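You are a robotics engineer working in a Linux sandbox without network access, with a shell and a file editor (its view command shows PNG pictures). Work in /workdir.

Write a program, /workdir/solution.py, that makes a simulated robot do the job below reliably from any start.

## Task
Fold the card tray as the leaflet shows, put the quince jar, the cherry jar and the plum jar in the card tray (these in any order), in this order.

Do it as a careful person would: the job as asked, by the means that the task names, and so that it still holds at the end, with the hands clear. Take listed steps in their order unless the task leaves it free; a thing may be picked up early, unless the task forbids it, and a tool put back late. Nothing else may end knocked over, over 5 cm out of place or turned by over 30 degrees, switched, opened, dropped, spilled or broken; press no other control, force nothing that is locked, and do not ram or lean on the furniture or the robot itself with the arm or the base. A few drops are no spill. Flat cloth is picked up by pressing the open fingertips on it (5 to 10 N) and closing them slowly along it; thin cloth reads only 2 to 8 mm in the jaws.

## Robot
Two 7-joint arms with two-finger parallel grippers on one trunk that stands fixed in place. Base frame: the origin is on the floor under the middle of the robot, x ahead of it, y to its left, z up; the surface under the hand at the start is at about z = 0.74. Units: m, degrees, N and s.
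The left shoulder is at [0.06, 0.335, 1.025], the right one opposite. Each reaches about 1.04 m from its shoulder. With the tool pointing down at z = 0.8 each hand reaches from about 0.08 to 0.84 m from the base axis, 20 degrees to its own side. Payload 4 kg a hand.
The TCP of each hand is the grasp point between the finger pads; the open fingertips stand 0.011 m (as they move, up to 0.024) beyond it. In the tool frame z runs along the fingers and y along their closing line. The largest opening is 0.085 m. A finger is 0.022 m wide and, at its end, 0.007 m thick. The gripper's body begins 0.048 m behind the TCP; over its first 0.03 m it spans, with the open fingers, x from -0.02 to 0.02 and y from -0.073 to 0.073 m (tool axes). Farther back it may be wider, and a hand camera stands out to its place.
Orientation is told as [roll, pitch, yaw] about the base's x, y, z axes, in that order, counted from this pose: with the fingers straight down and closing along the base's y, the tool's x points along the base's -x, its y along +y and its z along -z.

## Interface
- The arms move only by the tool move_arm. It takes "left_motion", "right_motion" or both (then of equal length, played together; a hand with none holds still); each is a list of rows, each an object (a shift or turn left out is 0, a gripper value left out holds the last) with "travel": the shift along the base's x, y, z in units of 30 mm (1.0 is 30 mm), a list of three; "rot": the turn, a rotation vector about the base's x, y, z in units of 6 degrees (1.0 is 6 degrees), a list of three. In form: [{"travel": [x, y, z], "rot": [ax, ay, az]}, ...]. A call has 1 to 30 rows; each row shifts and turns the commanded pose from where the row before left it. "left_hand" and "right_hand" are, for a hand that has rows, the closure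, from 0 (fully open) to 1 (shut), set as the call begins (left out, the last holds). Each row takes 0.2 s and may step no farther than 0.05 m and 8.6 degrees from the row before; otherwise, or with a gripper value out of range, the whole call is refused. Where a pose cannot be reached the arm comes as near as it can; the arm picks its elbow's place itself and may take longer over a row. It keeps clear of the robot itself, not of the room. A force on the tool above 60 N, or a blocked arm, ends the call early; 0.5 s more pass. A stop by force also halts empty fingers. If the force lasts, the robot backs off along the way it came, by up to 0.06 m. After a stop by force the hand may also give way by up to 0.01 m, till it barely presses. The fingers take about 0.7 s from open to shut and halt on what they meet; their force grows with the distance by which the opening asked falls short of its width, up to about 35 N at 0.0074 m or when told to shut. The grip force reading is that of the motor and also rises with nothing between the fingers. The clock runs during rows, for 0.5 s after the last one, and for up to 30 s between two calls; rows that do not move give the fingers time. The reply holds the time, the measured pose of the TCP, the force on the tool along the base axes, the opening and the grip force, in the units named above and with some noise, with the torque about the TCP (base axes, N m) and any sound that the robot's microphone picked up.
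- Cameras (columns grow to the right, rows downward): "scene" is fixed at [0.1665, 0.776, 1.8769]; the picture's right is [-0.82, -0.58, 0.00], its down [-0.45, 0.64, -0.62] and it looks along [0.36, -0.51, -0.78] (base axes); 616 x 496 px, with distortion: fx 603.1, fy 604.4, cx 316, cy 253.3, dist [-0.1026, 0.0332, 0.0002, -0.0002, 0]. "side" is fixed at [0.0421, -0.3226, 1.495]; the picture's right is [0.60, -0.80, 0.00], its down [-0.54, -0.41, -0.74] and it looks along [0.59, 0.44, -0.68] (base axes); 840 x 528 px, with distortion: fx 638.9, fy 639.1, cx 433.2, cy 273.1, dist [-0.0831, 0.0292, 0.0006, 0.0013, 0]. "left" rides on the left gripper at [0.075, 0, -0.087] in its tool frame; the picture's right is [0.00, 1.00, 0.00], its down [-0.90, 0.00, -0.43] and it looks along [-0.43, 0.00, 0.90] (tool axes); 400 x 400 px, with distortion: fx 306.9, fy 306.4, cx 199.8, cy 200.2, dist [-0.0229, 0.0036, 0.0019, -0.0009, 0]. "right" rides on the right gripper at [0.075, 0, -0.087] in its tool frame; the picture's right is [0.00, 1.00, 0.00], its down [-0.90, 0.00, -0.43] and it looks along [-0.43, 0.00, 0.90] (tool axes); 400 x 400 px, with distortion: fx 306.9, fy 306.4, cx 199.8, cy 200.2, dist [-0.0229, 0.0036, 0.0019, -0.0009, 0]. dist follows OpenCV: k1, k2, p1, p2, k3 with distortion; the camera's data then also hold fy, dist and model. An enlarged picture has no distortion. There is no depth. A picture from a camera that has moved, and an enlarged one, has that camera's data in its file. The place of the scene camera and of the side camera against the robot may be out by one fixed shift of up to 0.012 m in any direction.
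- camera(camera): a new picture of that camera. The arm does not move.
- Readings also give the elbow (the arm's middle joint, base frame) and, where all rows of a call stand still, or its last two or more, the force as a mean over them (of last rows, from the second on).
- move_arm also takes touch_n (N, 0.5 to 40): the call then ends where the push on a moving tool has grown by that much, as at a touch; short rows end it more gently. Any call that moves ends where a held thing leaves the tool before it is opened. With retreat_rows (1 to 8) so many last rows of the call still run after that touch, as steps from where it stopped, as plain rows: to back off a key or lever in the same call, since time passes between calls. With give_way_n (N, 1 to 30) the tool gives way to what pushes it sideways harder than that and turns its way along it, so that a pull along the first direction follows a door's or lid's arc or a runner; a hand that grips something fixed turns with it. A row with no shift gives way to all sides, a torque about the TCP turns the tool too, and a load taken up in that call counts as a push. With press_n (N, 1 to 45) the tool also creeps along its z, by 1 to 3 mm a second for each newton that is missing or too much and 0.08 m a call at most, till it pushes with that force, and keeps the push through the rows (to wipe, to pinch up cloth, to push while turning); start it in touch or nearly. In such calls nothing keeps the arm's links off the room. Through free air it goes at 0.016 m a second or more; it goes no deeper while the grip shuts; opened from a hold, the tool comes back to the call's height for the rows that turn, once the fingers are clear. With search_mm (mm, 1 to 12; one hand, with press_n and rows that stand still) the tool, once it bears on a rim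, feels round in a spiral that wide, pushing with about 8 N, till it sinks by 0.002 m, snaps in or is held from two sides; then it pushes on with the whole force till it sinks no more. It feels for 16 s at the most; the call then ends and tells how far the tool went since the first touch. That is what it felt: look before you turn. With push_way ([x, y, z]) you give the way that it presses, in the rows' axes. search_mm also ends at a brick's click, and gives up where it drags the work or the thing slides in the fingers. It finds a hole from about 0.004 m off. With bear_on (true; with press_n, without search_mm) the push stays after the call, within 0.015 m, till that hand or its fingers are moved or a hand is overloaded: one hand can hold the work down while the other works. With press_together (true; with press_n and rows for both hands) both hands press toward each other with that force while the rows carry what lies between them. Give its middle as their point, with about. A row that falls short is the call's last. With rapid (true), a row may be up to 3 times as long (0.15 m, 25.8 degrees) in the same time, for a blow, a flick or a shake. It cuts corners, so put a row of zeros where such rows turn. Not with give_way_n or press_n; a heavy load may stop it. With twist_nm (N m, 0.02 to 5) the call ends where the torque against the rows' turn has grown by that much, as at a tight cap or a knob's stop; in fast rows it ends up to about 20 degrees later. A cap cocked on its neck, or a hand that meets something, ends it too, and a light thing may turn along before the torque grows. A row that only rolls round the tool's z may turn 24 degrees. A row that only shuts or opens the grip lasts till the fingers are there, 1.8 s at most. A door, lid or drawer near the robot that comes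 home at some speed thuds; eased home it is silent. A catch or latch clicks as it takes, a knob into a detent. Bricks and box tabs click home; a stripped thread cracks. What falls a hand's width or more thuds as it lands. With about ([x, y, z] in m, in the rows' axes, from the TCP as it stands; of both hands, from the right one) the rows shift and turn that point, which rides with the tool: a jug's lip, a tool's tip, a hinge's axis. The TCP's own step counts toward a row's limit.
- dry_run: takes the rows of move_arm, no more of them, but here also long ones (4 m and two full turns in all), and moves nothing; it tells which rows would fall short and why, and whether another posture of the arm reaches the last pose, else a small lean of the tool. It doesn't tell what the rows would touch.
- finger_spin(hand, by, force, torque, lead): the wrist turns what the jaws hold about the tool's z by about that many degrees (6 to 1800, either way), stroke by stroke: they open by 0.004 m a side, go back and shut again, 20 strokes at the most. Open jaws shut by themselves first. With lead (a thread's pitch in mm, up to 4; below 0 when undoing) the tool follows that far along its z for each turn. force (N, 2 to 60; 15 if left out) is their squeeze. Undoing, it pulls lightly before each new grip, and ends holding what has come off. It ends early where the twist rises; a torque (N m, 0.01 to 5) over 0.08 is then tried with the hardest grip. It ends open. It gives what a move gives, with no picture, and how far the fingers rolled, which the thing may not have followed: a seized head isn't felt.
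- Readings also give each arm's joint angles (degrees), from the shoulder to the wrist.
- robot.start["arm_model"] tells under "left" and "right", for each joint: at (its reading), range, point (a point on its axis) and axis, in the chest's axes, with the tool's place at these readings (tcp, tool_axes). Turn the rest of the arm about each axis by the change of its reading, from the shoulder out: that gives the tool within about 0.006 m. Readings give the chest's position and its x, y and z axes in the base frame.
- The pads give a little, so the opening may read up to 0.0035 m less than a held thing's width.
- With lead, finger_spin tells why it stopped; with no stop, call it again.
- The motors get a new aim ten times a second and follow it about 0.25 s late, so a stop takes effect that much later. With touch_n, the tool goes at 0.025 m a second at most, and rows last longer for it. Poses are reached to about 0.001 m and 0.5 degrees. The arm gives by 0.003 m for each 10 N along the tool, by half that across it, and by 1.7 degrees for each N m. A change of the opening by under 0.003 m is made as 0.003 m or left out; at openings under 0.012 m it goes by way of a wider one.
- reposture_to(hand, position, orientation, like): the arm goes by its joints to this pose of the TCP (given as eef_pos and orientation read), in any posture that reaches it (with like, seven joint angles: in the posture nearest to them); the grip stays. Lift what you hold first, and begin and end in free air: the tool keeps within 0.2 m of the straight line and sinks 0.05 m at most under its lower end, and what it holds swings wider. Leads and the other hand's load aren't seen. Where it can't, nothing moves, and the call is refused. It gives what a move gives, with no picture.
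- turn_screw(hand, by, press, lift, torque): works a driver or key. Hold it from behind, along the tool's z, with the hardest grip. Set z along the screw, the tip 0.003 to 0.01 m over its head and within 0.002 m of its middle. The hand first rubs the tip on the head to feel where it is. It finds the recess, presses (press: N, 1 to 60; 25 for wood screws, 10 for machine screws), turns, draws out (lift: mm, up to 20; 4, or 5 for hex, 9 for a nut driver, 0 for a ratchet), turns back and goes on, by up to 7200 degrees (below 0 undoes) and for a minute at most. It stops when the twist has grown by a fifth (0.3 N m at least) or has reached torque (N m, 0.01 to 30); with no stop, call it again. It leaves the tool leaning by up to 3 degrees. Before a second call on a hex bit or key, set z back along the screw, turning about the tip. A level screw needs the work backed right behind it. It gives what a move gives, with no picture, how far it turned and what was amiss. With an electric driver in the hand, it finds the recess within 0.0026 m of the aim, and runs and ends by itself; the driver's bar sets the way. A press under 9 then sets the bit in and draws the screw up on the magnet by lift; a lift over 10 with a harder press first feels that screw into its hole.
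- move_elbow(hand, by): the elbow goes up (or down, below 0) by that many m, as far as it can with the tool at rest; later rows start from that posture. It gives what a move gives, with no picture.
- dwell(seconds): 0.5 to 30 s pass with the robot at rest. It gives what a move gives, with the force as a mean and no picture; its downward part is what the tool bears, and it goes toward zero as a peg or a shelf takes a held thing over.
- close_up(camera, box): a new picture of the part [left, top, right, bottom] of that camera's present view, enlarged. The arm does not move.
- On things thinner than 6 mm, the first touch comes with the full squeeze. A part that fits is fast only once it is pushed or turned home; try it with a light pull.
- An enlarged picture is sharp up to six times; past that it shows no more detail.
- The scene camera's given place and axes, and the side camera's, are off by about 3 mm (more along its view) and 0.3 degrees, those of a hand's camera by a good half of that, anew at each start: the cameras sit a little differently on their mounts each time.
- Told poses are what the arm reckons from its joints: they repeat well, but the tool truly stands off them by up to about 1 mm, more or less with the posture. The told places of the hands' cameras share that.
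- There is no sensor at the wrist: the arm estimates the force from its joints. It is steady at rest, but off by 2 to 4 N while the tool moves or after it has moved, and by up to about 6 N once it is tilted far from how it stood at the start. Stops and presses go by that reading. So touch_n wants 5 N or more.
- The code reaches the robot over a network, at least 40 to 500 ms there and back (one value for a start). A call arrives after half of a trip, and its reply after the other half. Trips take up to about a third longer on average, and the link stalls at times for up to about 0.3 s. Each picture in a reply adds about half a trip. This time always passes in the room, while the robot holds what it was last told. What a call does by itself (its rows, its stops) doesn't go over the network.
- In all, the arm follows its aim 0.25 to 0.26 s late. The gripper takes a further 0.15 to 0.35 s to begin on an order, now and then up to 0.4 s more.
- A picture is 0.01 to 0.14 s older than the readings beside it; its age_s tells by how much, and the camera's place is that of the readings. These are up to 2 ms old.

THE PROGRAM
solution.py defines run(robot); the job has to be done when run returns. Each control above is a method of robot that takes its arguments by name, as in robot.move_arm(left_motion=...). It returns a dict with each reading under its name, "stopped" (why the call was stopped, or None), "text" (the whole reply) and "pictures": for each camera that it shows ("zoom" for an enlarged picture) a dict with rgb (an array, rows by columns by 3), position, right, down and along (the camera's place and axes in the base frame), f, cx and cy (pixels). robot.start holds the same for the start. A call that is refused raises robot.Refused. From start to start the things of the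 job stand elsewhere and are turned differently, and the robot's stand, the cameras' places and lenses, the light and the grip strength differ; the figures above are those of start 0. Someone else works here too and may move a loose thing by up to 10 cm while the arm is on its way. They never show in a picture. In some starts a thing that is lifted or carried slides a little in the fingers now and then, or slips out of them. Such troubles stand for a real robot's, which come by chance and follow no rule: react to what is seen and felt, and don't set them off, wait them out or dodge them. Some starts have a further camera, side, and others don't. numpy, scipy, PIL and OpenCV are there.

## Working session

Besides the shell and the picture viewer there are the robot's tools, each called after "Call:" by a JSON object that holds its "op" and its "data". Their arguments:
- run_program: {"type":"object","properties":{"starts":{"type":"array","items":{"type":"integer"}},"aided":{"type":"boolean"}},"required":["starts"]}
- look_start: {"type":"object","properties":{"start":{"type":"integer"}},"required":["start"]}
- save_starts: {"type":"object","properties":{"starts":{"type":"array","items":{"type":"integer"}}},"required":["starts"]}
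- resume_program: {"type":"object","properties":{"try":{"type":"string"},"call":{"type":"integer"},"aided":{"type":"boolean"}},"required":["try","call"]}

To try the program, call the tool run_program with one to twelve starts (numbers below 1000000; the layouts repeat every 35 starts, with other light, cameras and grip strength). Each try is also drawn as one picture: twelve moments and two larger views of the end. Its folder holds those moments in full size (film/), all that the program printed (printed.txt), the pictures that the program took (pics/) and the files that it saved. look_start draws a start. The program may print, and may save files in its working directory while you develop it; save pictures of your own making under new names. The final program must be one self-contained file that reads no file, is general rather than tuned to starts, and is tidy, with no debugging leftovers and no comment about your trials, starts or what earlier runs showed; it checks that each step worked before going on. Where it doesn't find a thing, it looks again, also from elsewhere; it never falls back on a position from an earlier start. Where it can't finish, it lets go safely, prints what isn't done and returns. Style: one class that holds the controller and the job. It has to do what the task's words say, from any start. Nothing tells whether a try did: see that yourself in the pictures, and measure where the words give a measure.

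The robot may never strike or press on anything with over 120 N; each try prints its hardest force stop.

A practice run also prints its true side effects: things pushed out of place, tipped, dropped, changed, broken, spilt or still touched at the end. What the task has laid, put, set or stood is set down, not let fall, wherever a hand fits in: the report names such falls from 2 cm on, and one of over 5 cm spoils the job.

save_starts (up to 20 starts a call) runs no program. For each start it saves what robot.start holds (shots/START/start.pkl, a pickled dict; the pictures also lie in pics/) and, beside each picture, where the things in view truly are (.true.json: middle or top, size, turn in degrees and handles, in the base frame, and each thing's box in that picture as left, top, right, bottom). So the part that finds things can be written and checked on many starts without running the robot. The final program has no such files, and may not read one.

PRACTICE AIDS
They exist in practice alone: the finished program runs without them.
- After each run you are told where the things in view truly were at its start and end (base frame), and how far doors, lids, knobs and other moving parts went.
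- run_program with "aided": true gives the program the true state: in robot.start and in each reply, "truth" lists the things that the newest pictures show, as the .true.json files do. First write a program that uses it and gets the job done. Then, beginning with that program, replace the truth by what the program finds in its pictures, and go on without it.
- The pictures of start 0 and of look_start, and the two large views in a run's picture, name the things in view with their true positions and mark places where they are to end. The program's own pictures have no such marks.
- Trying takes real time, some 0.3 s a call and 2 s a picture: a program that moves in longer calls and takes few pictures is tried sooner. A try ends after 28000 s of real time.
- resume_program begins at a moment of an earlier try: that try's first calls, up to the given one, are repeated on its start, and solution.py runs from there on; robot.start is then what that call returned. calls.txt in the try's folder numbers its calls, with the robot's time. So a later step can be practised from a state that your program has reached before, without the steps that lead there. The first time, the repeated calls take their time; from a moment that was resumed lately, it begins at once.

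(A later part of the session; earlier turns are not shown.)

Call:
{"op": "run_program", "data": {"starts": [52,53,54,56], "aided": true}}

```text
start 52: the program ran to its end; ended at 874 s after 432 calls; force stops 0; side effects: none; picture: runs/078_start52/film.png
truly, at the start (base frame, m): card tray middle [0.629, 0.146, 0.741], turned -128.0 degrees; quince jar middle [0.559, 0.477, 0.776], turned 71.0 degrees; card tray inside top [0.632, 0.143, 0.743], turned -128.0 degrees; cherry jar middle [0.58, -0.426, 0.776], turned -31.0 degrees; plum jar middle [0.688, -0.263, 0.776], turned 3.0 degrees; card tray right front ear middle [0.461, 0.086, 0.741], turned to 0.0 degrees (shut 90.0, open 0.0); card tray front wall middle [0.551, 0.206, 0.741], turned to 0.0 degrees (shut 90.0, open 0.0); card tray right inner wall middle [0.492, -0.032, 0.741], turned to 0.0 degrees (shut 90.0, open 0.0); card tray right wall top middle [0.513, -0.005, 0.741], turned to 0.0 degrees (shut 90.0, open 0.0); card tray right outer wall middle [0.535, 0.023, 0.741], turned to 0.0 degrees (shut 90.0, open 0.0); card tray right back ear middle [0.614, -0.032, 0.741], turned to 0.0 degrees (shut 90.0, open 0.0); card tray left front ear middle [0.644, 0.323, 0.741], turned to 0.0 degrees (shut 90.0, open 0.0)
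truly, at the end (base frame, m): card tray middle [0.572, 0.077, 0.741], turned -93.0 degrees; quince jar middle [0.576, 0.145, 0.779], turned 98.0 degrees; card tray inside top [0.576, 0.076, 0.743], turned -93.0 degrees; cherry jar middle [0.569, 0.006, 0.779], turned -63.0 degrees; plum jar middle [0.574, 0.079, 0.779], turned -30.0 degrees; card tray right wall top middle [0.565, -0.043, 0.804], turned to 94.7 degrees (shut 90.0, open 0.0); card tray left wall top middle [0.579, 0.197, 0.804], turned to 94.3 degrees (shut 90.0, open 0.0); card tray right front ear middle [0.528, -0.041, 0.772], turned to 89.6 degrees (shut 90.0, open 0.0); card tray right outer wall middle [0.564, -0.047, 0.773], turned to 89.6 degrees (shut 90.0, open 0.0); card tray left front ear middle [0.542, 0.199, 0.772], turned to 89.6 degrees (shut 90.0, open 0.0); card tray left outer wall middle [0.579, 0.2, 0.773], turned to 89.6 degrees (shut 90.0, open 0.0); card tray right inner wall middle [0.565, -0.039, 0.773], turned to 84.7 degrees (shut 90.0, open 0.0); card tray left inner wall middle [0.579, 0.193, 0.773], turned to 85.0 degrees (shut 90.0, open 0.0); card tray right back ear middle [0.601, -0.045, 0.772], turned to 89.6 degrees (shut 90.0, open 0.0); card tray left back ear middle [0.615, 0.194, 0.772], turned to 89.6 degrees (shut 90.0, open 0.0); card tray front wall middle [0.505, 0.081, 0.773], turned to 89.5 degrees (shut 90.0, open 0.0)
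truly, parts that move: card tray right front ear turns from 90 (shut) to 0 (open) degrees: 0 at the start, 0 to 129.8 on the way, 89.6 at the end; card tray front wall turns from 90 (shut) to 0 (open) degrees: 0 at the start, 0 to 132.4 on the way, 89.5 at the end; card tray right inner wall turns from 90 (shut) to 0 (open) degrees: 0 at the start, 0 to 102.8 on the way, 84.7 at the end; card tray right wall top turns from 90 (shut) to 0 (open) degrees: 0 at the start, 0 to 99.1 on the way, 94.7 at the end; card tray right outer wall turns from 90 (shut) to 0 (open) degrees: 0 at the start, 0 to 92.9 on the way, 89.6 at the end; card tray right back ear turns from 90 (shut) to 0 (open) degrees: 0 at the start, -0.1 to 131.5 on the way, 89.6 at the end; card tray left front ear turns from 90 (shut) to 0 (open) degrees: 0 at the start, 0 to 130.4 on the way, 89.6 at the end; card tray left outer wall turns from 90 (shut) to 0 (open) degrees: 0 at the start, 0 to 91.3 on the way, 89.6 at the end
Could not crease the near wall the left hand fell short of a pose

start 53: the program ran to its end; ended at 1082 s after 482 calls; force stops 0; side effects: none; picture: runs/078_start53/film.png
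truly, at the start (base frame, m): card tray middle [0.648, -0.031, 0.741], turned 85.0 degrees; quince jar middle [0.578, 0.332, 0.776], turned -153.0 degrees; card tray inside top [0.644, -0.031, 0.743], turned 85.0 degrees; cherry jar middle [0.559, -0.427, 0.776], turned -26.0 degrees; plum jar middle [0.774, -0.288, 0.776], turned 64.0 degrees; card tray left back ear middle [0.539, -0.172, 0.741], turned to 0.0 degrees (shut 90.0, open 0.0); card tray left inner wall middle [0.629, -0.254, 0.741], turned to 0.0 degrees (shut 90.0, open 0.0); card tray left wall top middle [0.632, -0.22, 0.741], turned to 0.0 degrees (shut 90.0, open 0.0); card tray left outer wall middle [0.635, -0.185, 0.741], turned to 0.0 degrees (shut 90.0, open 0.0); card tray left front ear middle [0.731, -0.188, 0.741], turned to 0.0 degrees (shut 90.0, open 0.0); card tray right back ear middle [0.564, 0.127, 0.741], turned to 0.0 degrees (shut 90.0, open 0.0); card tray back wall middle [0.55, -0.023, 0.741], turned to 0.0 degrees (shut 90.0, open 0.0); card tray right outer wall middle [0.661, 0.123, 0.741], turned to 0.0 degrees (shut 90.0, open 0.0); card tray right wall top middle [0.664, 0.158, 0.741], turned to 0.0 degrees (shut 90.0, open 0.0); card tray right inner wall middle [0.667, 0.192, 0.741], turned to 0.0 degrees (shut 90.0, open 0.0); card tray front wall middle [0.746, -0.039, 0.741], turned to 0.0 degrees (shut 90.0, open 0.0)
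truly, at the end (base frame, m): card tray middle [0.524, 0.067, 0.741], turned 89.0 degrees; quince jar middle [0.618, 0.386, 0.776], turned -153.0 degrees; card tray inside top [0.52, 0.067, 0.743], turned 89.0 degrees; cherry jar middle [0.559, -0.427, 0.776], turned -26.0 degrees; plum jar middle [0.73, -0.361, 0.776], turned 64.0 degrees; card tray left inner wall middle [0.521, -0.126, 0.812], turned to 25.4 degrees (shut 90.0, open 0.0); card tray left wall top middle [0.521, -0.11, 0.782], turned to 1.2 degrees (shut 90.0, open 0.0); card tray right wall top middle [0.526, 0.187, 0.804], turned to 92.2 degrees (shut 90.0, open 0.0); card tray right back ear middle [0.488, 0.187, 0.773], turned to 89.6 degrees (shut 90.0, open 0.0); card tray left back ear middle [0.484, -0.057, 0.773], turned to 82.3 degrees (shut 90.0, open 0.0); card tray right outer wall middle [0.526, 0.19, 0.773], turned to 89.6 degrees (shut 90.0, open 0.0); card tray left outer wall middle [0.522, -0.082, 0.761], turned to 37.2 degrees (shut 90.0, open 0.0); card tray right inner wall middle [0.526, 0.183, 0.773], turned to 87.1 degrees (shut 90.0, open 0.0); card tray left front ear middle [0.56, -0.057, 0.773], turned to 83.3 degrees (shut 90.0, open 0.0); card tray right front ear middle [0.563, 0.186, 0.773], turned to 89.6 degrees (shut 90.0, open 0.0); card tray back wall middle [0.456, 0.068, 0.773], turned to 87.2 degrees (shut 90.0, open 0.0)
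truly, parts that move: card tray left back ear turns from 90 (shut) to 0 (open) degrees: 0 at the start, -0.4 to 128.1 on the way, 82.3 at the end; card tray left inner wall turns from 90 (shut) to 0 (open) degrees: 0 at the start, 0 to 52.2 on the way, 25.4 at the end; card tray left wall top turns from 90 (shut) to 0 (open) degrees: 0 at the start, -0.4 to 11 on the way, 1.2 at the end; card tray left outer wall turns from 90 (shut) to 0 (open) degrees: 0 at the start, 0 to 91.2 on the way, 37.2 at the end; card tray left front ear turns from 90 (shut) to 0 (open) degrees: 0 at the start, -0.8 to 131.2 on the way, 83.3 at the end; card tray right back ear turns from 90 (shut) to 0 (open) degrees: 0 at the start, -0.4 to 130.3 on the way, 89.6 at the end; card tray back wall turns from 90 (shut) to 0 (open) degrees: 0 at the start, 0 to 134.3 on the way, 87.2 at the end; card tray right outer wall turns from 90 (shut) to 0 (open) degrees: 0 at the start, 0 to 91.9 on the way, 89.6 at the end
Could not roll and lock the right end the tray is not where it was, or not in the shape it should have
Could not roll and lock the right end the tray is not where it was, or not in the shape it should have
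Could not roll and lock the right end the tray is not where it was, or not in the shape it should have
Could not roll and lock the right end the tray is not where it was, or not in the shape it should have
Could not roll and lock the right end the tray is not where it was, or not in the shape it should have
Could not roll and lock the right end the tray is not where it was, or not in the shape it should have
Not done, nor anything after it: roll and lock the right end

start 54: the program ran to its end; ended at 867 s after 495 calls; force stops 0; side effects: none; picture: runs/078_start54/film.png
truly, at the start (base frame, m): card tray middle [0.586, -0.079, 0.741], turned 78.0 degrees; quince jar middle [0.617, 0.379, 0.776], turned 98.0 degrees; card tray inside top [0.582, -0.078, 0.743], turned 78.0 degrees; cherry jar middle [0.496, -0.471, 0.776], turned -44.0 degrees; plum jar middle [0.723, -0.289, 0.776], turned 10.0 degrees; card tray right back ear middle [0.523, 0.088, 0.741], turned to 0.0 degrees (shut 90.0, open 0.0); card tray right wall top middle [0.626, 0.106, 0.741], turned to 0.0 degrees (shut 90.0, open 0.0); card tray right outer wall middle [0.619, 0.072, 0.741], turned to 0.0 degrees (shut 90.0, open 0.0); card tray right inner wall middle [0.633, 0.14, 0.741], turned to 0.0 degrees (shut 90.0, open 0.0); card tray left back ear middle [0.46, -0.205, 0.741], turned to 0.0 degrees (shut 90.0, open 0.0); card tray left inner wall middle [0.538, -0.298, 0.741], turned to 0.0 degrees (shut 90.0, open 0.0); card tray left wall top middle [0.546, -0.265, 0.741], turned to 0.0 degrees (shut 90.0, open 0.0); card tray left outer wall middle [0.553, -0.231, 0.741], turned to 0.0 degrees (shut 90.0, open 0.0); card tray back wall middle [0.49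, -0.058, 0.741], turned to 0.0 degrees (shut 90.0, open 0.0); card tray right front ear middle [0.712, 0.047, 0.741], turned to 0.0 degrees (shut 90.0, open 0.0); card tray left front ear middle [0.649, -0.246, 0.741], turned to 0.0 degrees (shut 90.0, open 0.0)
truly, at the end (base frame, m): card tray middle [0.586, -0.079, 0.741], turned 78.0 degrees; quince jar middle [0.617, 0.379, 0.776], turned 98.0 degrees; card tray inside top [0.582, -0.078, 0.743], turned 78.0 degrees; cherry jar middle [0.496, -0.471, 0.776], turned -44.0 degrees; plum jar middle [0.723, -0.289, 0.776], turned 10.0 degrees; card tray left back ear middle [0.46, -0.205, 0.741], turned to 0.0 degrees (shut 90.0, open 0.0); card tray left inner wall middle [0.538, -0.298, 0.741], turned to 0.0 degrees (shut 90.0, open 0.0)
truly, parts that move: card tray right back ear turns from 90 (shut) to 0 (open) degrees: 0 at the start, 0 to 0 on the way, 0 at the end; card tray right wall top turns from 90 (shut) to 0 (open) degrees: 0 at the start, 0 to 0 on the way, 0 at the end; card tray right outer wall turns from 90 (shut) to 0 (open) degrees: 0 at the start, 0 to 0 on the way, 0 at the end; card tray right inner wall turns from 90 (shut) to 0 (open) degrees: 0 at the start, 0 to 0 on the way, 0 at the end; card tray left back ear turns from 90 (shut) to 0 (open) degrees: 0 at the start, 0 to 0 on the way, 0 at the end; card tray left inner wall turns from 90 (shut) to 0 (open) degrees: 0 at the start, 0 to 0 on the way, 0 at the end; card tray left wall top turns from 90 (shut) to 0 (open) degrees: 0 at the start, 0 to 0 on the way, 0 at the end; card tray left outer wall turns from 90 (shut) to 0 (open) degrees: 0 at the start, 0 to 0 on the way, 0 at the end
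hort of a pose
Could not draw a hand back the right hand fell short of a pose
Could not look the table over the table's edge or the blank is not to be found
Could not draw a hand back the left hand fell short of a pose
Could not draw a hand back the right hand fell short of a pose
Could not look the table over the table's edge or the blank is not to be found
Could not draw a hand back the left hand fell short of a pose
Could not draw a hand back the right hand fell short of a pose
Could not look the table over the table's edge or the blank is not to be found
Could not draw a hand back the left hand fell short of a pose
Could not draw a hand back the right hand fell short of a pose
Could not look the table over the table's edge or the blank is not to be found
Could not draw a hand back the left hand fell short of a pose
Could not draw a hand back the right hand fell short of a pose
Could not look the table over the table's edge or the blank is not to be found
Could not draw a hand back the left hand fell short of a pose
Could not draw a hand back the right hand fell short of a pose
Could not look the table over the table's edge or the blank is not to be found
Could not draw a hand back the left hand fell short of a pose
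Could not draw a hand back the right hand fell short of a pose
Could not look the table over the table's edge or the blank is not to be found
Could not draw a hand back the left hand fell short of a pose
Could not draw a hand back the right hand fell short of a pose
Could not look the table over the table's edge or the blank is not to be found
Could not draw a hand back the left hand fell short of a pose
Could not draw a hand back the right hand fell short of a pose
Could not look the table over the table's edge or the blank is not to be found
Could not draw a hand back the left hand fell short of a pose
Could not draw a hand back the right hand fell short of a pose
Could not look the table over the table's edge or the blank is not to be found
Could not draw a hand back the left hand fell short of a pose
Could not draw a hand back the right hand fell short of a pose
Could not look the table over the table's edge or the blank is not to be found
Could not draw a hand back the left hand fell short of a pose
Could not draw a hand back the right hand fell short of a pose
Not done, nor anything after it: look the table over
Could not draw a hand back the left hand fell short of a pose
Could not draw a hand back the right hand fell short of a pose

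start 56: the program ran to its end; ended at 811 s after 406 calls; force stops 0; side effects: none; picture: runs/078_start56/film.png
truly, at the start (base frame, m): card tray middle [0.527, -0.089, 0.741], turned -94.0 degrees; quince jar middle [0.575, 0.307, 0.776], turned 43.0 degrees; card tray inside top [0.531, -0.089, 0.743], turned -94.0 degrees; cherry jar middle [0.637, -0.321, 0.776], turned -34.0 degrees; plum jar middle [0.597, -0.507, 0.776], turned -101.0 degrees; card tray left front ear middle [0.442, 0.068, 0.741], turned to 0.0 degrees (shut 90.0, open 0.0); card tray right inner wall middle [0.51, -0.312, 0.741], turned to 0.0 degrees (shut 90.0, open 0.0); card tray front wall middle [0.429, -0.082, 0.741], turned to 0.0 degrees (shut 90.0, open 0.0); card tray right wall top middle [0.513, -0.278, 0.741], turned to 0.0 degrees (shut 90.0, open 0.0); card tray right outer wall middle [0.515, -0.243, 0.741], turned to 0.0 degrees (shut 90.0, open 0.0); card tray right front ear middle [0.419, -0.231, 0.741], turned to 0.0 degrees (shut 90.0, open 0.0); card tray left outer wall middle [0.538, 0.066, 0.741], turned to 0.0 degrees (shut 90.0, open 0.0); card tray left wall top middle [0.541, 0.1, 0.741], turned to 0.0 degrees (shut 90.0, open 0.0); card tray left inner wall middle [0.544, 0.135, 0.741], turned to 0.0 degrees (shut 90.0, open 0.0); card tray right back ear middle [0.612, -0.245, 0.741], turned to 0.0 degrees (shut 90.0, open 0.0); card tray left back ear middle [0.634, 0.053, 0.741], turned to 0.0 degrees (shut 90.0, open 0.0)
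truly, at the end (base frame, m): card tray middle [0.47, 0.071, 0.741], turned -91.0 degrees; quince jar middle [0.472, 0.14, 0.779], turned 73.0 degrees; card tray inside top [0.474, 0.071, 0.743], turned -91.0 degrees; cherry jar middle [0.472, 0.073, 0.779], turned -63.0 degrees; plum jar middle [0.472, 0.0, 0.779], turned -131.0 degrees; card tray right wall top middle [0.469, -0.049, 0.804], turned to 94.7 degrees (shut 90.0, open 0.0); card tray left wall top middle [0.471, 0.191, 0.804], turned to 94.3 degrees (shut 90.0, open 0.0); card tray right front ear middle [0.432, -0.049, 0.772], turned to 89.6 degrees (shut 90.0, open 0.0); card tray left front ear middle [0.434, 0.192, 0.772], turned to 89.6 degrees (shut 90.0, open 0.0); card tray right outer wall middle [0.469, -0.052, 0.773], turned to 89.6 degrees (shut 90.0, open 0.0); card tray left outer wall middle [0.471, 0.195, 0.773], turned to 89.6 degrees (shut 90.0, open 0.0); card tray right inner wall middle [0.469, -0.045, 0.773], turned to 84.6 degrees (shut 90.0, open 0.0); card tray left inner wall middle [0.471, 0.187, 0.773], turned to 85.1 degrees (shut 90.0, open 0.0); card tray right back ear middle [0.505, -0.049, 0.772], turned to 89.6 degrees (shut 90.0, open 0.0); card tray left back ear middle [0.508, 0.191, 0.772], turned to 89.6 degrees (shut 90.0, open 0.0); card tray front wall middle [0.403, 0.072, 0.773], turned to 89.4 degrees (shut 90.0, open 0.0)
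truly, parts that move: card tray left front ear turns from 90 (shut) to 0 (open) degrees: 0 at the start, -0.1 to 129.5 on the way, 89.6 at the end; card tray right inner wall turns from 90 (shut) to 0 (open) degrees: 0 at the start, 0 to 99 on the way, 84.6 at the end; card tray front wall turns from 90 (shut) to 0 (open) degrees: 0 at the start, 0 to 134.1 on the way, 89.4 at the end; card tray right wall top turns from 90 (shut) to 0 (open) degrees: 0 at the start, -0.4 to 99.4 on the way, 94.7 at the end; card tray right outer wall turns from 90 (shut) to 0 (open) degrees: 0 at the start, 0 to 91.8 on the way, 89.6 at the end; card tray right front ear turns from 90 (shut) to 0 (open) degrees: 0 at the start, -0.1 to 128.6 on the way, 89.6 at the end; card tray left outer wall turns from 90 (shut) to 0 (open) degrees: 0 at the start, 0 to 91.5 on the way, 89.6 at the end; card tray left wall top turns from 90 (shut) to 0 (open) degrees: 0 at the start, -0.5 to 98.9 on the way, 94.3 at the end
```

```bash
cd /workdir; grep -E "^(FIT|STEP|FAIL|CAL|MOVED|JARERR)" runs/078_start53/log.txt | cut -c1-200 | head -50; echo; head -22 runs/078_start54/log.txt | cut -c1-220
```

```text
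STEP 0 t=0/0 look the table over edge None 
FIT True mis0.0038 0.9s [647.  -31.6  -5.1] err(-1.0,-0.6,-0.1) 
STEP 12 t=15/23 move the quince jar aside edge 400.0 q[578.8 332.4] c[ 558.1 -425.3] p[ 771.4 -285.2]
STEP 26 t=39/59 move the plum jar aside edge 400.0 q[618.2 383.8] c[ 558.1 -425.3] p[ 771.4 -285.2]
STEP 40 t=61/95 slide the blank into place edge 400.0 q[618.2 383.8] c[ 558.1 -425.3] p[ 727.7 -361.4]
FIT True mis0.0069 0.5s [647.5 -32.6  -5. ] err(-0.5,-1.6,-0.0) 
CAL [ 2.3  2.  -7.1 -0.3  1.7  2.6] [ 2.3  0.9 -2.9  0.8 -0.7  0.3] (np.float64(0.5), np.float64(-0.5))
FIT True mis0.0018 0.1s [524.8  68.9  -1.7] err(0.8,-1.1,0.3) 
STEP 63 t=99/165 slide the blank into place edge 400.0 q[616.8 384.4] c[ 558.1 -425.3] p[ 727.7 -361.4]
FIT True mis0.0022 0.1s [522.7  68.8  -1.1] err(0.7,-0.2,-0.1) 
STEP 77 t=122/200 crease the far wall edge 400.0 q[616.9 384.2] c[ 558.1 -425.3] p[ 727.7 -361.4]
FIT True mis0.0016 0.1s [522.5  68.7  -1. ] err(0.5,-0.3,-0.0) 
FIT True mis0.0025 0.5s [524.2  68.4  -0.8] err(1.2,-0.6,0.2) NW=3 FW=15
STEP 100 t=173/300 crease the near wall edge 400.0 q[616.7 384.1] c[ 558.1 -425.3] p[ 727.7 -361.4]
FIT True mis0.0021 0.1s [524.3  68.5  -0.7] err(1.3,-0.5,0.3) NW=3/-0 FW=15
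FIT True mis0.0024 0.4s [523.6  67.8  -0.9] err(0.6,-0.2,0.1) NW=14 FW=20
STEP 123 t=222/402 raise the long walls edge 400.0 q[617  384.1] c[ 558.1 -425.3] p[ 727.7 -361.4]
FIT True mis0.0017 0.1s [523.7  67.9  -0.9] err(0.7,-0.1,0.1) NW=14 FW=21
FIT True mis0.0027 0.7s [524.9  67.3  -1.2] err(0.9,-0.7,-0.2) NW=77 FW=77
STEP 146 t=284/545 fold the left ears in edge 400.0 q[616.5 384 ] c[ 558.1 -425.3] p[ 727.7 -361.4]
FIT True mis0.0015 0.6s [525.3  67.1  -1.1] err(1.3,-0.9,-0.1) NW=74 FW=75 LNE=76 LFE=76
STEP 161 t=324/654 fold the right ears in edge 400.0 q[616.5 384.2] c[ 558.1 -425.3] p[ 727.7 -361.4]
FIT True mis0.0019 0.1s [525.1  67.   -1.2] err(1.1,-1.0,-0.2) NW=74 FW=75 LNE=76 LFE=76
FIT True mis0.0024 0.6s [524.9  67.1  -1.3] err(0.9,-0.9,-0.3) NW=75 FW=75 LNE=76 LFE=76 RNE=74 RFE=76
STEP 186 t=389/806 raise the right end wall edge 400.0 q[616.5 384.2] c[ 558.1 -425.3] p[ 727.7 -361.4]
FIT True mis0.0022 0.3s [524.7  67.6  -1.3] err(0.7,-0.4,-0.3) NW=75 FW=75 LNE=76 LFE=76 RNE=73 RFE=75 RI=2
STEP 195 t=411/865 raise the right end wall edge 400.0 q[616.5 384.2] c[ 558.1 -425.3] p[ 727.7 -361.4]
FIT True mis0.0024 0.5s [524.5  67.4  -1.2] err(0.5,-0.6,-0.2) NW=75 FW=75 LNE=76 LFE=76 RNE=74 RFE=76 RI=24
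FIT True mis0.0034 0.8s [524.4  67.7  -1.1] err(0.4,-0.3,-0.1) NW=72 FW=72 LNE=76 LFE=76 RNE=73 RFE=74 RO=49 RI=26
STEP 214 t=458/986 raise the left end wall edge 400.0 q[616.5 384.2] c[ 558.1 -425.3] p[ 727.7 -361.4]
FIT True mis0.0018 0.2s [524.9  67.3  -1.1] err(0.9,-0.7,-0.1) NW=72 FW=73 LNE=76 LFE=76 RNE=73 RFE=74 RO=49 RI=26
FIT True mis0.0019 0.4s [525.2  67.5  -1.1] err(1.2,0.5,-0.1) NW=71 FW=73 LNE=76 LFE=77 RNE=73 RFE=74 LI=24/20 RO=49 RI=26
FIT True mis0.0042 1.6s [525.4  68.2  -0.9] err(1.4,1.2,0.1) NW=71 FW=73 LNE=76 LFE=77/75 RNE=73 RFE=74 LO=51 LT=0/4 LI=24 RO=49 RI=26
STEP 243 t=529/1146 roll and lock the left end edge 400.0 q[616.8 384.2] c[ 558.1 -425.3] p[ 727.7 -361.4]
FIT True mis0.0040 0.4s [525.3  67.5  -1.3] err(1.3,0.5,-0.3) NW=71 FW=73 LNE=76 LFE=77/75 RNE=72 RFE=74 LO=51 LT=0/4 LI=24 RO=49 RI=27
FIT True mis0.0034 0.4s [525.4  67.1  -1. ] err(1.4,0.1,-0.0) NW=86 FW=92 LNE=84 LFE=89 RNE=87/84 RFE=87 LO=42 LT=0/4 LI=26/22 RO=49 RI=27
FIT True mis0.0024 0.6s [525.5  67.5  -0.9] err(1.5,0.5,0.1) NW=87 FW=92 LNE=87 LFE=90/88 RNE=87 RFE=87 LO=53/50 LT=48 LI=21 RO=49 RI=27
FIT True mis0.0017 0.8s [526.1  64.9  -0.5] err(2.1,-2.1,0.5) NW=85 FW=89 LNE=87/90 LFE=90 RNE=87/82 RFE=87/83 LO=89 LT=91/80 LI=89/100 RO=49/38 RI=27
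STEP 310 t=657/1427 roll and lock the right end edge 400.0 q[616.6 384 ] c[ 558.1 -425.3] p[ 727.7 -361.4]
FIT False mis0.1195 2.4s [526.1  64.9  -0.5] err(2.1,-1.1,0.5) NW=90/87 FW=90 LNE=90 LFE=90 RNE=87/82 RFE=87/83 LO=90 LT=90/93 LI=90/87 RO=49/37 RI=27
FIT False mis0.1255 5.3s [526.1  64.9  -0.5] err(2.1,-1.1,0.5) NW=90/87 FW=90 LNE=90 LFE=90 RNE=87/82 RFE=87/83 LO=90 LT=90/93 LI=90/87 RO=49/37 RI=27
FAIL 318 roll and lock the right end the tray is not where it was, or not in the shape it should have
STEP 322 t=682/1487 look the table over edge 400.0 q[616.6 384 ] c[ 560.2 -426.6] p[ 727.7 -361.4]
FIT True mis0.0181 19.0s [524.6  65.4  -0.8] err(0.6,-0.6,0.2) NW=90/87 FW=90 LNE=90 LFE=90 RNE=83 RFE=84 LO=90 LT=90 LI=90/87 RO=37 RT=6/1 RI=22/25
STEP 335 t=699/1531 roll and lock the right end edge 400.0 q[618.4 384.5] c[ 560.7 -426.4] p[ 731  -360.1]
FIT False mis0.0254 2.7s [524.6  65.4  -0.8] err(0.6,-0.6,0.2) NW=90/87 FW=90 LNE=90 LFE=90 RNE=83 RFE=84 LO=90 LT=90/93 LI=90/87 RO=37 RT=6/1 RI=22/25
FIT False mis0.0211 5.2s [524.6  65.4  -0.8] err(-0.4,-0.6,0.2) NW=90/87 FW=90 LNE=90 LFE=90 RNE=83 RFE=84 LO=90 LT=90/93 LI=90/87 RO=37 RT=6/1 RI=22/25
FAIL 347 roll and lock the right end the tray is not where it was, or not in the shape it should have
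STEP 351 t=756/1631 look the table over edge 400.0 q[618.4 384.5] c[ 560.3 -426.7] p[ 731  -360.1]
FIT True mis0.0174 16.7s [524.7  65.5  -0.7] err(0.7,-0.5,0.3) NW=90/87 FW=90 LNE=90 LFE=90 RNE=83 RFE=84 LO=90 LT=90 LI=90/87 RO=37 RT=6/1 RI=21/25

STEP 0 t=0/0 look the table over edge None 
[3] survey L(391,170.1,319.3) F(0,0,-0) R(390,-170.4,318.9) F(0,-1,0)   |586,-79,1 a-12 
[6] survey L(591,169.8,319.6) F(-1,0,-0) R(590,-169.9,318.6) F(-0,-1,-0)   |586,-79,1 a-12 
[9] survey L(591,409.6,319.3) F(0,-1,-0) R(590,-410.9,319.0) F(0,-0,0)   |586,-79,1 a-12 
FIT False mis1.0000 1.4s [0. 0. 0.] err(-586.0,79.0,12.0) 
[12] survey L(621,300.4,319.5) F(-1,1,1) R(620,-300.3,319.3) F(1,-1,0)   |586,-79,1 a-12 
[15] survey L(601,109.9,318.1) F(-2,1,0) R(600,-110.8,318.8) F(0,-2,0)   |586,-79,1 a-12 
[18] survey L(441,450.2,320.0) F(-1,-0,-0) R(439,-451.0,319.7) F(1,-0,1)   |586,-79,1 a-12 
FIT False mis1.0000 2.7s [0. 0. 0.] err(-586.0,79.0,12.0) 
[21] survey L(451,279.9,319.8) F(-0,0,0) R(449,-280.6,319.3) F(-0,-1,1)   |586,-79,1 a-12 
[24] survey L(471,170.0,319.3) F(-0,0,-1) R(470,-169.4,319.0) F(1,-0,-0)   |586,-79,1 a-12 
[27] survey L(641,519.9,319.7) F(-1,-1,-1) R(639,-519.7,321.0) F(0,-2,-0)   |586,-79,1 a-12 
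FIT False mis1.0000 3.8s [0. 0. 0.] err(-586.0,79.0,12.0) 
FAIL 29 look the table over the table's edge or the blank is not to be found
[30] stand_by L(158,307.5,212.9) F(-1,-0,0)   |586,-79,1 a-12  left hand out of reach, approached as far as the arm can: row 14 (row 14: the arm would meet the robot's body; short by 0.021 m and 2.0 degrees)
FAIL 30 draw a hand back the left hand fell short of a pose
[31] stand_by R(156,-306.8,212.5) F(0,-2,1)   |586,-79,1 a-12  right hand out of reach, approached as far as the arm can: row 14 (row 14: the arm would meet the robot's body; short by 0.02 m and 2.0 degrees)
FAIL 31 draw a hand back the right hand fell short of a pose
STEP 31 t=47/82 look the table over edge None q[618.1 378.4] c[ 491.4 -468.1] p[ 718.3 -288 ]
[32] rise R(157,-306.8,239.5) F(1,-2,-0)   |586,-79,1 a-12 
[34] rise L(158,307.1,240.5) F(-1,-1,-1)   |586,-79,1 a-12 
[36] survey L(390,169.7,320.6) F(0,0,0) R(390,-170.1,321.1) F(-1,-2,0)   |586,-79,1 a-12 
```

```bash
cd /workdir; grep -B8 -A3 "^FAIL" runs/078_start52/log.txt | cut -c1-260; for s in 52 53 56; do echo == $s; grep -E "draw_walls_in|break_top_crease L|roll_end L|hold L" runs/078_start$s/log.txt | awk '/draw_walls_in/{f=1} f' | sed -E 's/LNE=[0-9?]* LFE=[0-9?]* //; s/RNE=[0-9?]* RFE=[0-9?]* //; s/ RO=[^|]*/ /; s/ +/ /g' | sed -n '4,5p;15,30p' | cut -c1-135; done
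```

```text
[97] break_wall_crease L(77,19.5,118.8) F(2,0,1)  NW=34 FW=34 LO=2 RO=4 |-12,-0,39 a0 t35 
[98] break_wall_crease L(117,18.9,65.3) F(5,0,1)  NW=16 FW=28 LO=3 RO=3 |-3,-1,20 a-1 t16 
[99] break_wall_crease L(134,19.9,67.6) F(0,-1,-0) R(-86,-25.6,3.0) F(2,5,12)  NW=14 FW=20 LO=3 RO=3 |-2,-1,17 a-1 t14 
[100] break_wall_crease L(159,20.3,130.0) F(1,-1,-2)  NW=14 FW=20 LO=3 RO=3 |-2,-1,17 a-1 t14 
[101] rise R(-86,-24.6,31.5) F(-1,1,-2)  NW=13 FW=20 |-1,-0,1 a-1 
[102] rise R(-86,-24.9,150.5) F(0,2,-2)  NW=13 FW=20 |-1,-0,1 a-1 
[103] stand_by R(-40,-219.0,170.8) F(1,0,-0)  NW=13 FW=20 |-1,-0,1 a-1 
[104] rise L(157,20.3,138.8) F(2,0,-2)  NW=13 FW=20 |-1,-0,1 a-1  left hand out of reach, approached as far as the arm can: row 1 (row 1: joint 4 at its end (1 is at the shoulder); short by 0.011 m and 0.0 degrees)
FAIL 104 crease the near wall the left hand fell short of a pose
[105] rise L(156,20.2,150.0) F(3,-1,-1)  NW=13 FW=20 |-1,-0,1 a-1 
[106] stand_by L(-40,220.0,170.6) F(-1,-1,0)  NW=13 FW=20? |-1,-0,1 a-1 
[107] stand_by R(-40,-220.6,169.7) F(-1,-0,-0)  NW=13 FW=20? |-1,-0,1 a-1 
== 52
[269] draw_walls_in R(-0,-121.6,61.4) F(1,0,6) w73 NW=81 FW=82 LO=41 LT=1 LI=26 |-1,-1,1 a-0 
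[270] draw_walls_in R(0,-121.9,57.1) F(0,-1,5) w57 NW=88 FW=90 LO=40 LT=1 LI=26 |-1,-1,1 a-0 
[286] break_top_crease L(-0,110.6,62.2) F(1,0,8) NW=88? FW=90 LO=87 LT=74 LI=43 |-1,-2,1 a-1 
[287] break_top_crease L(-1,111.7,60.1) F(3,-1,11) NW=88? FW=90 LO=86 LT=83 LI=41 |-1,-2,1 a-1 
[288] break_top_crease L(-0,195.6,110.1) F(-1,1,-1) NW=88? FW=90 LO=50 LT=46 LI=28 |-1,-2,1 a-1 
[294] roll_end L(0,181.6,108.7) F(0,-1,-2) w54 NW=89? FW=90 LO=49.5 LT=45.9 LI=27.5 |-1,-1,1 a-1 
[295] roll_end L(0,95.1,45.9) F(3,0,0) w54 NW=89? FW=90 LO=90.4 LT=72.5 LI=39.9 |-1,-3,1 a-1 
[296] roll_end L(-0,97.5,35.3) F(-0,2,0) w50 NW=89? FW=88 LO=90.2 LT=81.7 LI=43.0 |-2,-3,1 a-1 row 4 (left hand): LEFT
[297] roll_end L(1,97.2,31.2) F(-1,1,2) w50 R(-2,-121.9,56.7) F(1,0,6) w60 NW=89? FW=90 LO=90.4 LT=84.0 LI=44.0 |-1,-3,1 a-1 
[298] roll_end L(1,100.6,23.0) F(0,1,-0) w44 NW=89? FW=88 LO=90.0 LT=91.5 LI=47.3 |-1,-3,1 a-1 row 5 (left hand): LEFT
[299] roll_end L(0,100.5,22.9) F(2,2,-0) w44 R(-1,-121.9,56.4) F(1,0,7) w60 NW=89? FW=90 LO=90.3 LT=91.7 LI=46.9 |-2,-3,1 a-1 
[300] roll_end L(0,104.1,16.6) F(2,3,4) w36 NW=89? FW=90 LO=90.1 LT=98.9 LI=49.7 |-2,-3,1 a-1 
[301] roll_end L(1,109.4,11.7) F(-0,1,6) w30 NW=89? FW=90 LO=90.2 LT=98.3 LI=61.2 |-2,-3,1 a-1 
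[302] roll_end L(1,110.5,11.6) F(-1,2,5) w26 NW=89? FW=90 LO=90.4 LT=86.6 LI=76.9 |-2,-3,1 a-1 
[303] roll_end L(1,112.6,11.8) F(0,-1,5) w22 NW=89? FW=90 LO=90.4 LT=78.4 LI=89.0 |-2,-3,1 a-1 
[304] roll_end L(1,115.6,11.6) F(-0,2,6) w17 NW=89? FW=90 LO=90.3 LT=71.0 LI=102.0 |-2,-3,1 a-1 
[305] roll_end L(1,118.3,11.5) F(0,1,4) w11 NW=89? FW=90 LO=90.4 LT=72.7 LI=107.4 |-2,-3,1 a-1 
[306] roll_end L(1,118.4,11.4) F(-0,-2,4) w11 NW=89? FW=90 LO=90.4 LT=73.1 LI=107.0 |-2,-3,1 a-1 
== 53
[254] draw_walls_in R(-1,-122.5,60.7) F(-1,0,4) w74 NW=82 FW=84 LO=42 LT=4 LI=22 |-1,-0,1 a0 
[255] draw_walls_in R(-0,-122.7,57.1) F(-1,-0,5) w59 NW=87 FW=91 LO=41 LT=4 LI=22 |-1,-0,1 a0 
[271] break_top_crease L(-0,112.5,63.0) F(2,-0,10) NW=87? FW=91 LO=86 LT=88 LI=31 |-1,-0,1 a0 
[272] break_top_crease L(-0,112.3,62.5) F(2,-2,16) NW=87? FW=91 LO=86 LT=89 LI=31 |-1,-0,1 a0 
[273] break_top_crease L(-1,196.0,109.4) F(0,-0,-0) NW=87? FW=91 LO=50 LT=50 LI=22 |-1,-0,1 a0 
[279] roll_end L(-0,181.6,107.8) F(1,1,0) w54 NW=88? FW=91 LO=49.2 LT=50.1 LI=22.5 |-2,-1,1 a-0 
[280] roll_end L(-0,94.9,46.0) F(-1,3,1) w54 NW=88? FW=91 LO=90.4 LT=80.6 LI=32.8 |-2,-3,2 a-0 
[281] roll_end L(1,96.8,31.6) F(0,2,3) w50 NW=88? FW=91 LO=90.4 LT=92.2 LI=36.3 |-2,-3,1 a-0 
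[282] roll_end L(0,99.8,23.6) F(0,1,1) w44 NW=88? FW=91 LO=90.3 LT=98.7 LI=39.4 |-2,-3,1 a-0 row 5 (left hand): LEFT
[283] roll_end L(1,99.8,22.4) F(1,-0,4) w44 R(-2,-121.9,58.2) F(-1,-2,6) w62 NW=88? FW=90 LO=90.3 LT=98.9 LI=40.2 |-2,-3,1 a-0 
[284] roll_end L(-0,102.8,14.9) F(1,-1,1) w38 NW=88? FW=90 LO=90.2 LT=99.0 LI=49.5 |-2,-3,1 a-0 row 5 (left hand): LEFT
[285] roll_end L(-0,103.4,15.1) F(0,-2,0) w38 R(-2,-121.8,58.4) F(0,-0,7) w62 NW=88? FW=89 LO=90.1 LT=98.9 LI=50.2 |-2,-3,2 a-0 
[286] roll_end L(0,109.7,9.6) F(-0,-1,-0) w31 NW=88? FW=88 LO=89.8 LT=93.1 LI=68.7 |-1,-4,2 a-0 row 5 (left hand): LEFT
[287] roll_end L(-0,110.0,9.1) F(1,-2,1) w31 R(-2,-121.3,57.6) F(0,0,8) w62 NW=88? FW=90 LO=89.6 LT=93.3 LI=68.7 |-2,-3,1 a-0 
[288] roll_end L(0,114.2,7.4) F(-0,-0,-0) w24 NW=88? FW=89 LO=89.3 LT=73.1 LI=99.7 |-1,-3,1 a-0 row 3 (left hand): LEFT
[289] roll_end L(-0,113.1,8.6) F(-0,1,0) w25 R(-3,-121.7,56.7) F(-1,-0,4) w62 NW=88? FW=88 LO=89.4 LT=73.3 LI=99.3 |-1,-3,2 a-0 
[290] roll_end L(-0,114.8,8.3) F(0,-1,0) w20 NW=88? FW=88 LO=89.6 LT=72.7 LI=99.8 |-2,-3,2 a-0 
[291] roll_end L(0,117.6,8.2) F(-0,1,-0) w15 NW=88? FW=88 LO=89.7 LT=69.6 LI=107.2 |-2,-3,2 a-0 row 3 (left hand): LEFT
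== 56
[239] draw_walls_in R(0,-123.0,62.0) F(1,-1,7) w72 NW=81 FW=82 LO=41 LT=1 LI=25 |-2,0,1 a0 
[240] draw_walls_in R(-0,-123.5,59.0) F(2,-1,6) w59 NW=86 FW=88 LO=39 LT=1 LI=25 |-2,0,1 a0 
[256] break_top_crease L(0,113.0,63.9) F(-2,0,10) NW=86? FW=88 LO=86 LT=80 LI=37 |-3,-1,1 a-0 
[257] break_top_crease L(0,112.8,62.8) F(1,-1,18) NW=86? FW=88 LO=86 LT=86 LI=36 |-3,-1,1 a-0 
[258] break_top_crease L(0,196.8,110.5) F(-1,-1,1) NW=86? FW=88 LO=50 LT=48 LI=26 |-3,-1,1 a-0 
[264] roll_end L(-0,181.0,107.7) F(-0,1,1) w54 NW=87? FW=88 LO=48.9 LT=47.6 LI=26.2 |-3,-1,1 a-1 
[265] roll_end L(-1,95.3,45.5) F(-2,3,4) w54 NW=87? FW=88 LO=90.4 LT=76.5 LI=38.2 |-3,-3,1 a-1 
[266] roll_end L(1,96.9,30.5) F(-0,3,4) w51 NW=87? FW=88 LO=90.4 LT=87.0 LI=42.6 |-3,-3,1 a-1 
[267] roll_end L(-0,99.7,22.1) F(0,1,5) w45 NW=87? FW=88 LO=89.9 LT=94.8 LI=44.4 |-3,-3,1 a-1 
[268] roll_end L(-0,102.6,15.7) F(-0,-2,5) w39 NW=87? FW=88 LO=90.0 LT=98.6 LI=49.3 |-3,-3,1 a-1 row 5 (left hand): LEFT
[269] roll_end L(0,103.8,15.5) F(-1,-1,6) w39 R(-3,-122.2,59.3) F(1,-2,9) w59 NW=87? FW=88 LO=89.9 LT=98.8 LI=49.9 |-3,-3,1 a-1 
[270] roll_end L(1,109.3,11.7) F(-1,-3,6) w31 NW=87? FW=89 LO=90.3 LT=98.9 LI=60.2 |-3,-3,1 a-1 
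[271] roll_end L(1,113.9,8.5) F(-0,0,3) w25 NW=87? FW=88 LO=89.0 LT=79.3 LI=89.6 |-2,-3,2 a-1 row 3 (left hand): LEFT
[272] roll_end L(0,113.9,8.6) F(-1,3,4) w25 R(-3,-121.1,58.4) F(0,1,8) w60 NW=87? FW=89 LO=89.4 LT=78.5 LI=90.4 |-2,-3,2 a-1 
[273] roll_end L(-0,114.3,8.7) F(-2,-1,4) w19 NW=87? FW=89 LO=90.4 LT=71.6 LI=100.6 |-2,-3,2 a-1 
[274] roll_end L(-0,116.0,8.9) F(-1,-3,3) w16 NW=87? FW=89 LO=90.3 LT=69.1 LI=106.3 |-2,-3,2 a-1 
[275] roll_end L(-0,119.7,8.4) F(-1,-3,2) w12 NW=87? FW=89 LO=89.7 LT=80.1 LI=100.2 |-2,-2,2 a-1 row 3 (left hand): LEFT heard: click, 
[276] roll_end L(-0,119.7,8.6) F(-1,-3,2) w12 R(-3,-120.5,58.9) F(0,2,7) w60 NW=87? FW=89 LO=89.7 LT=80.1 LI=100.2 |-2,-2,2 a-1 
```

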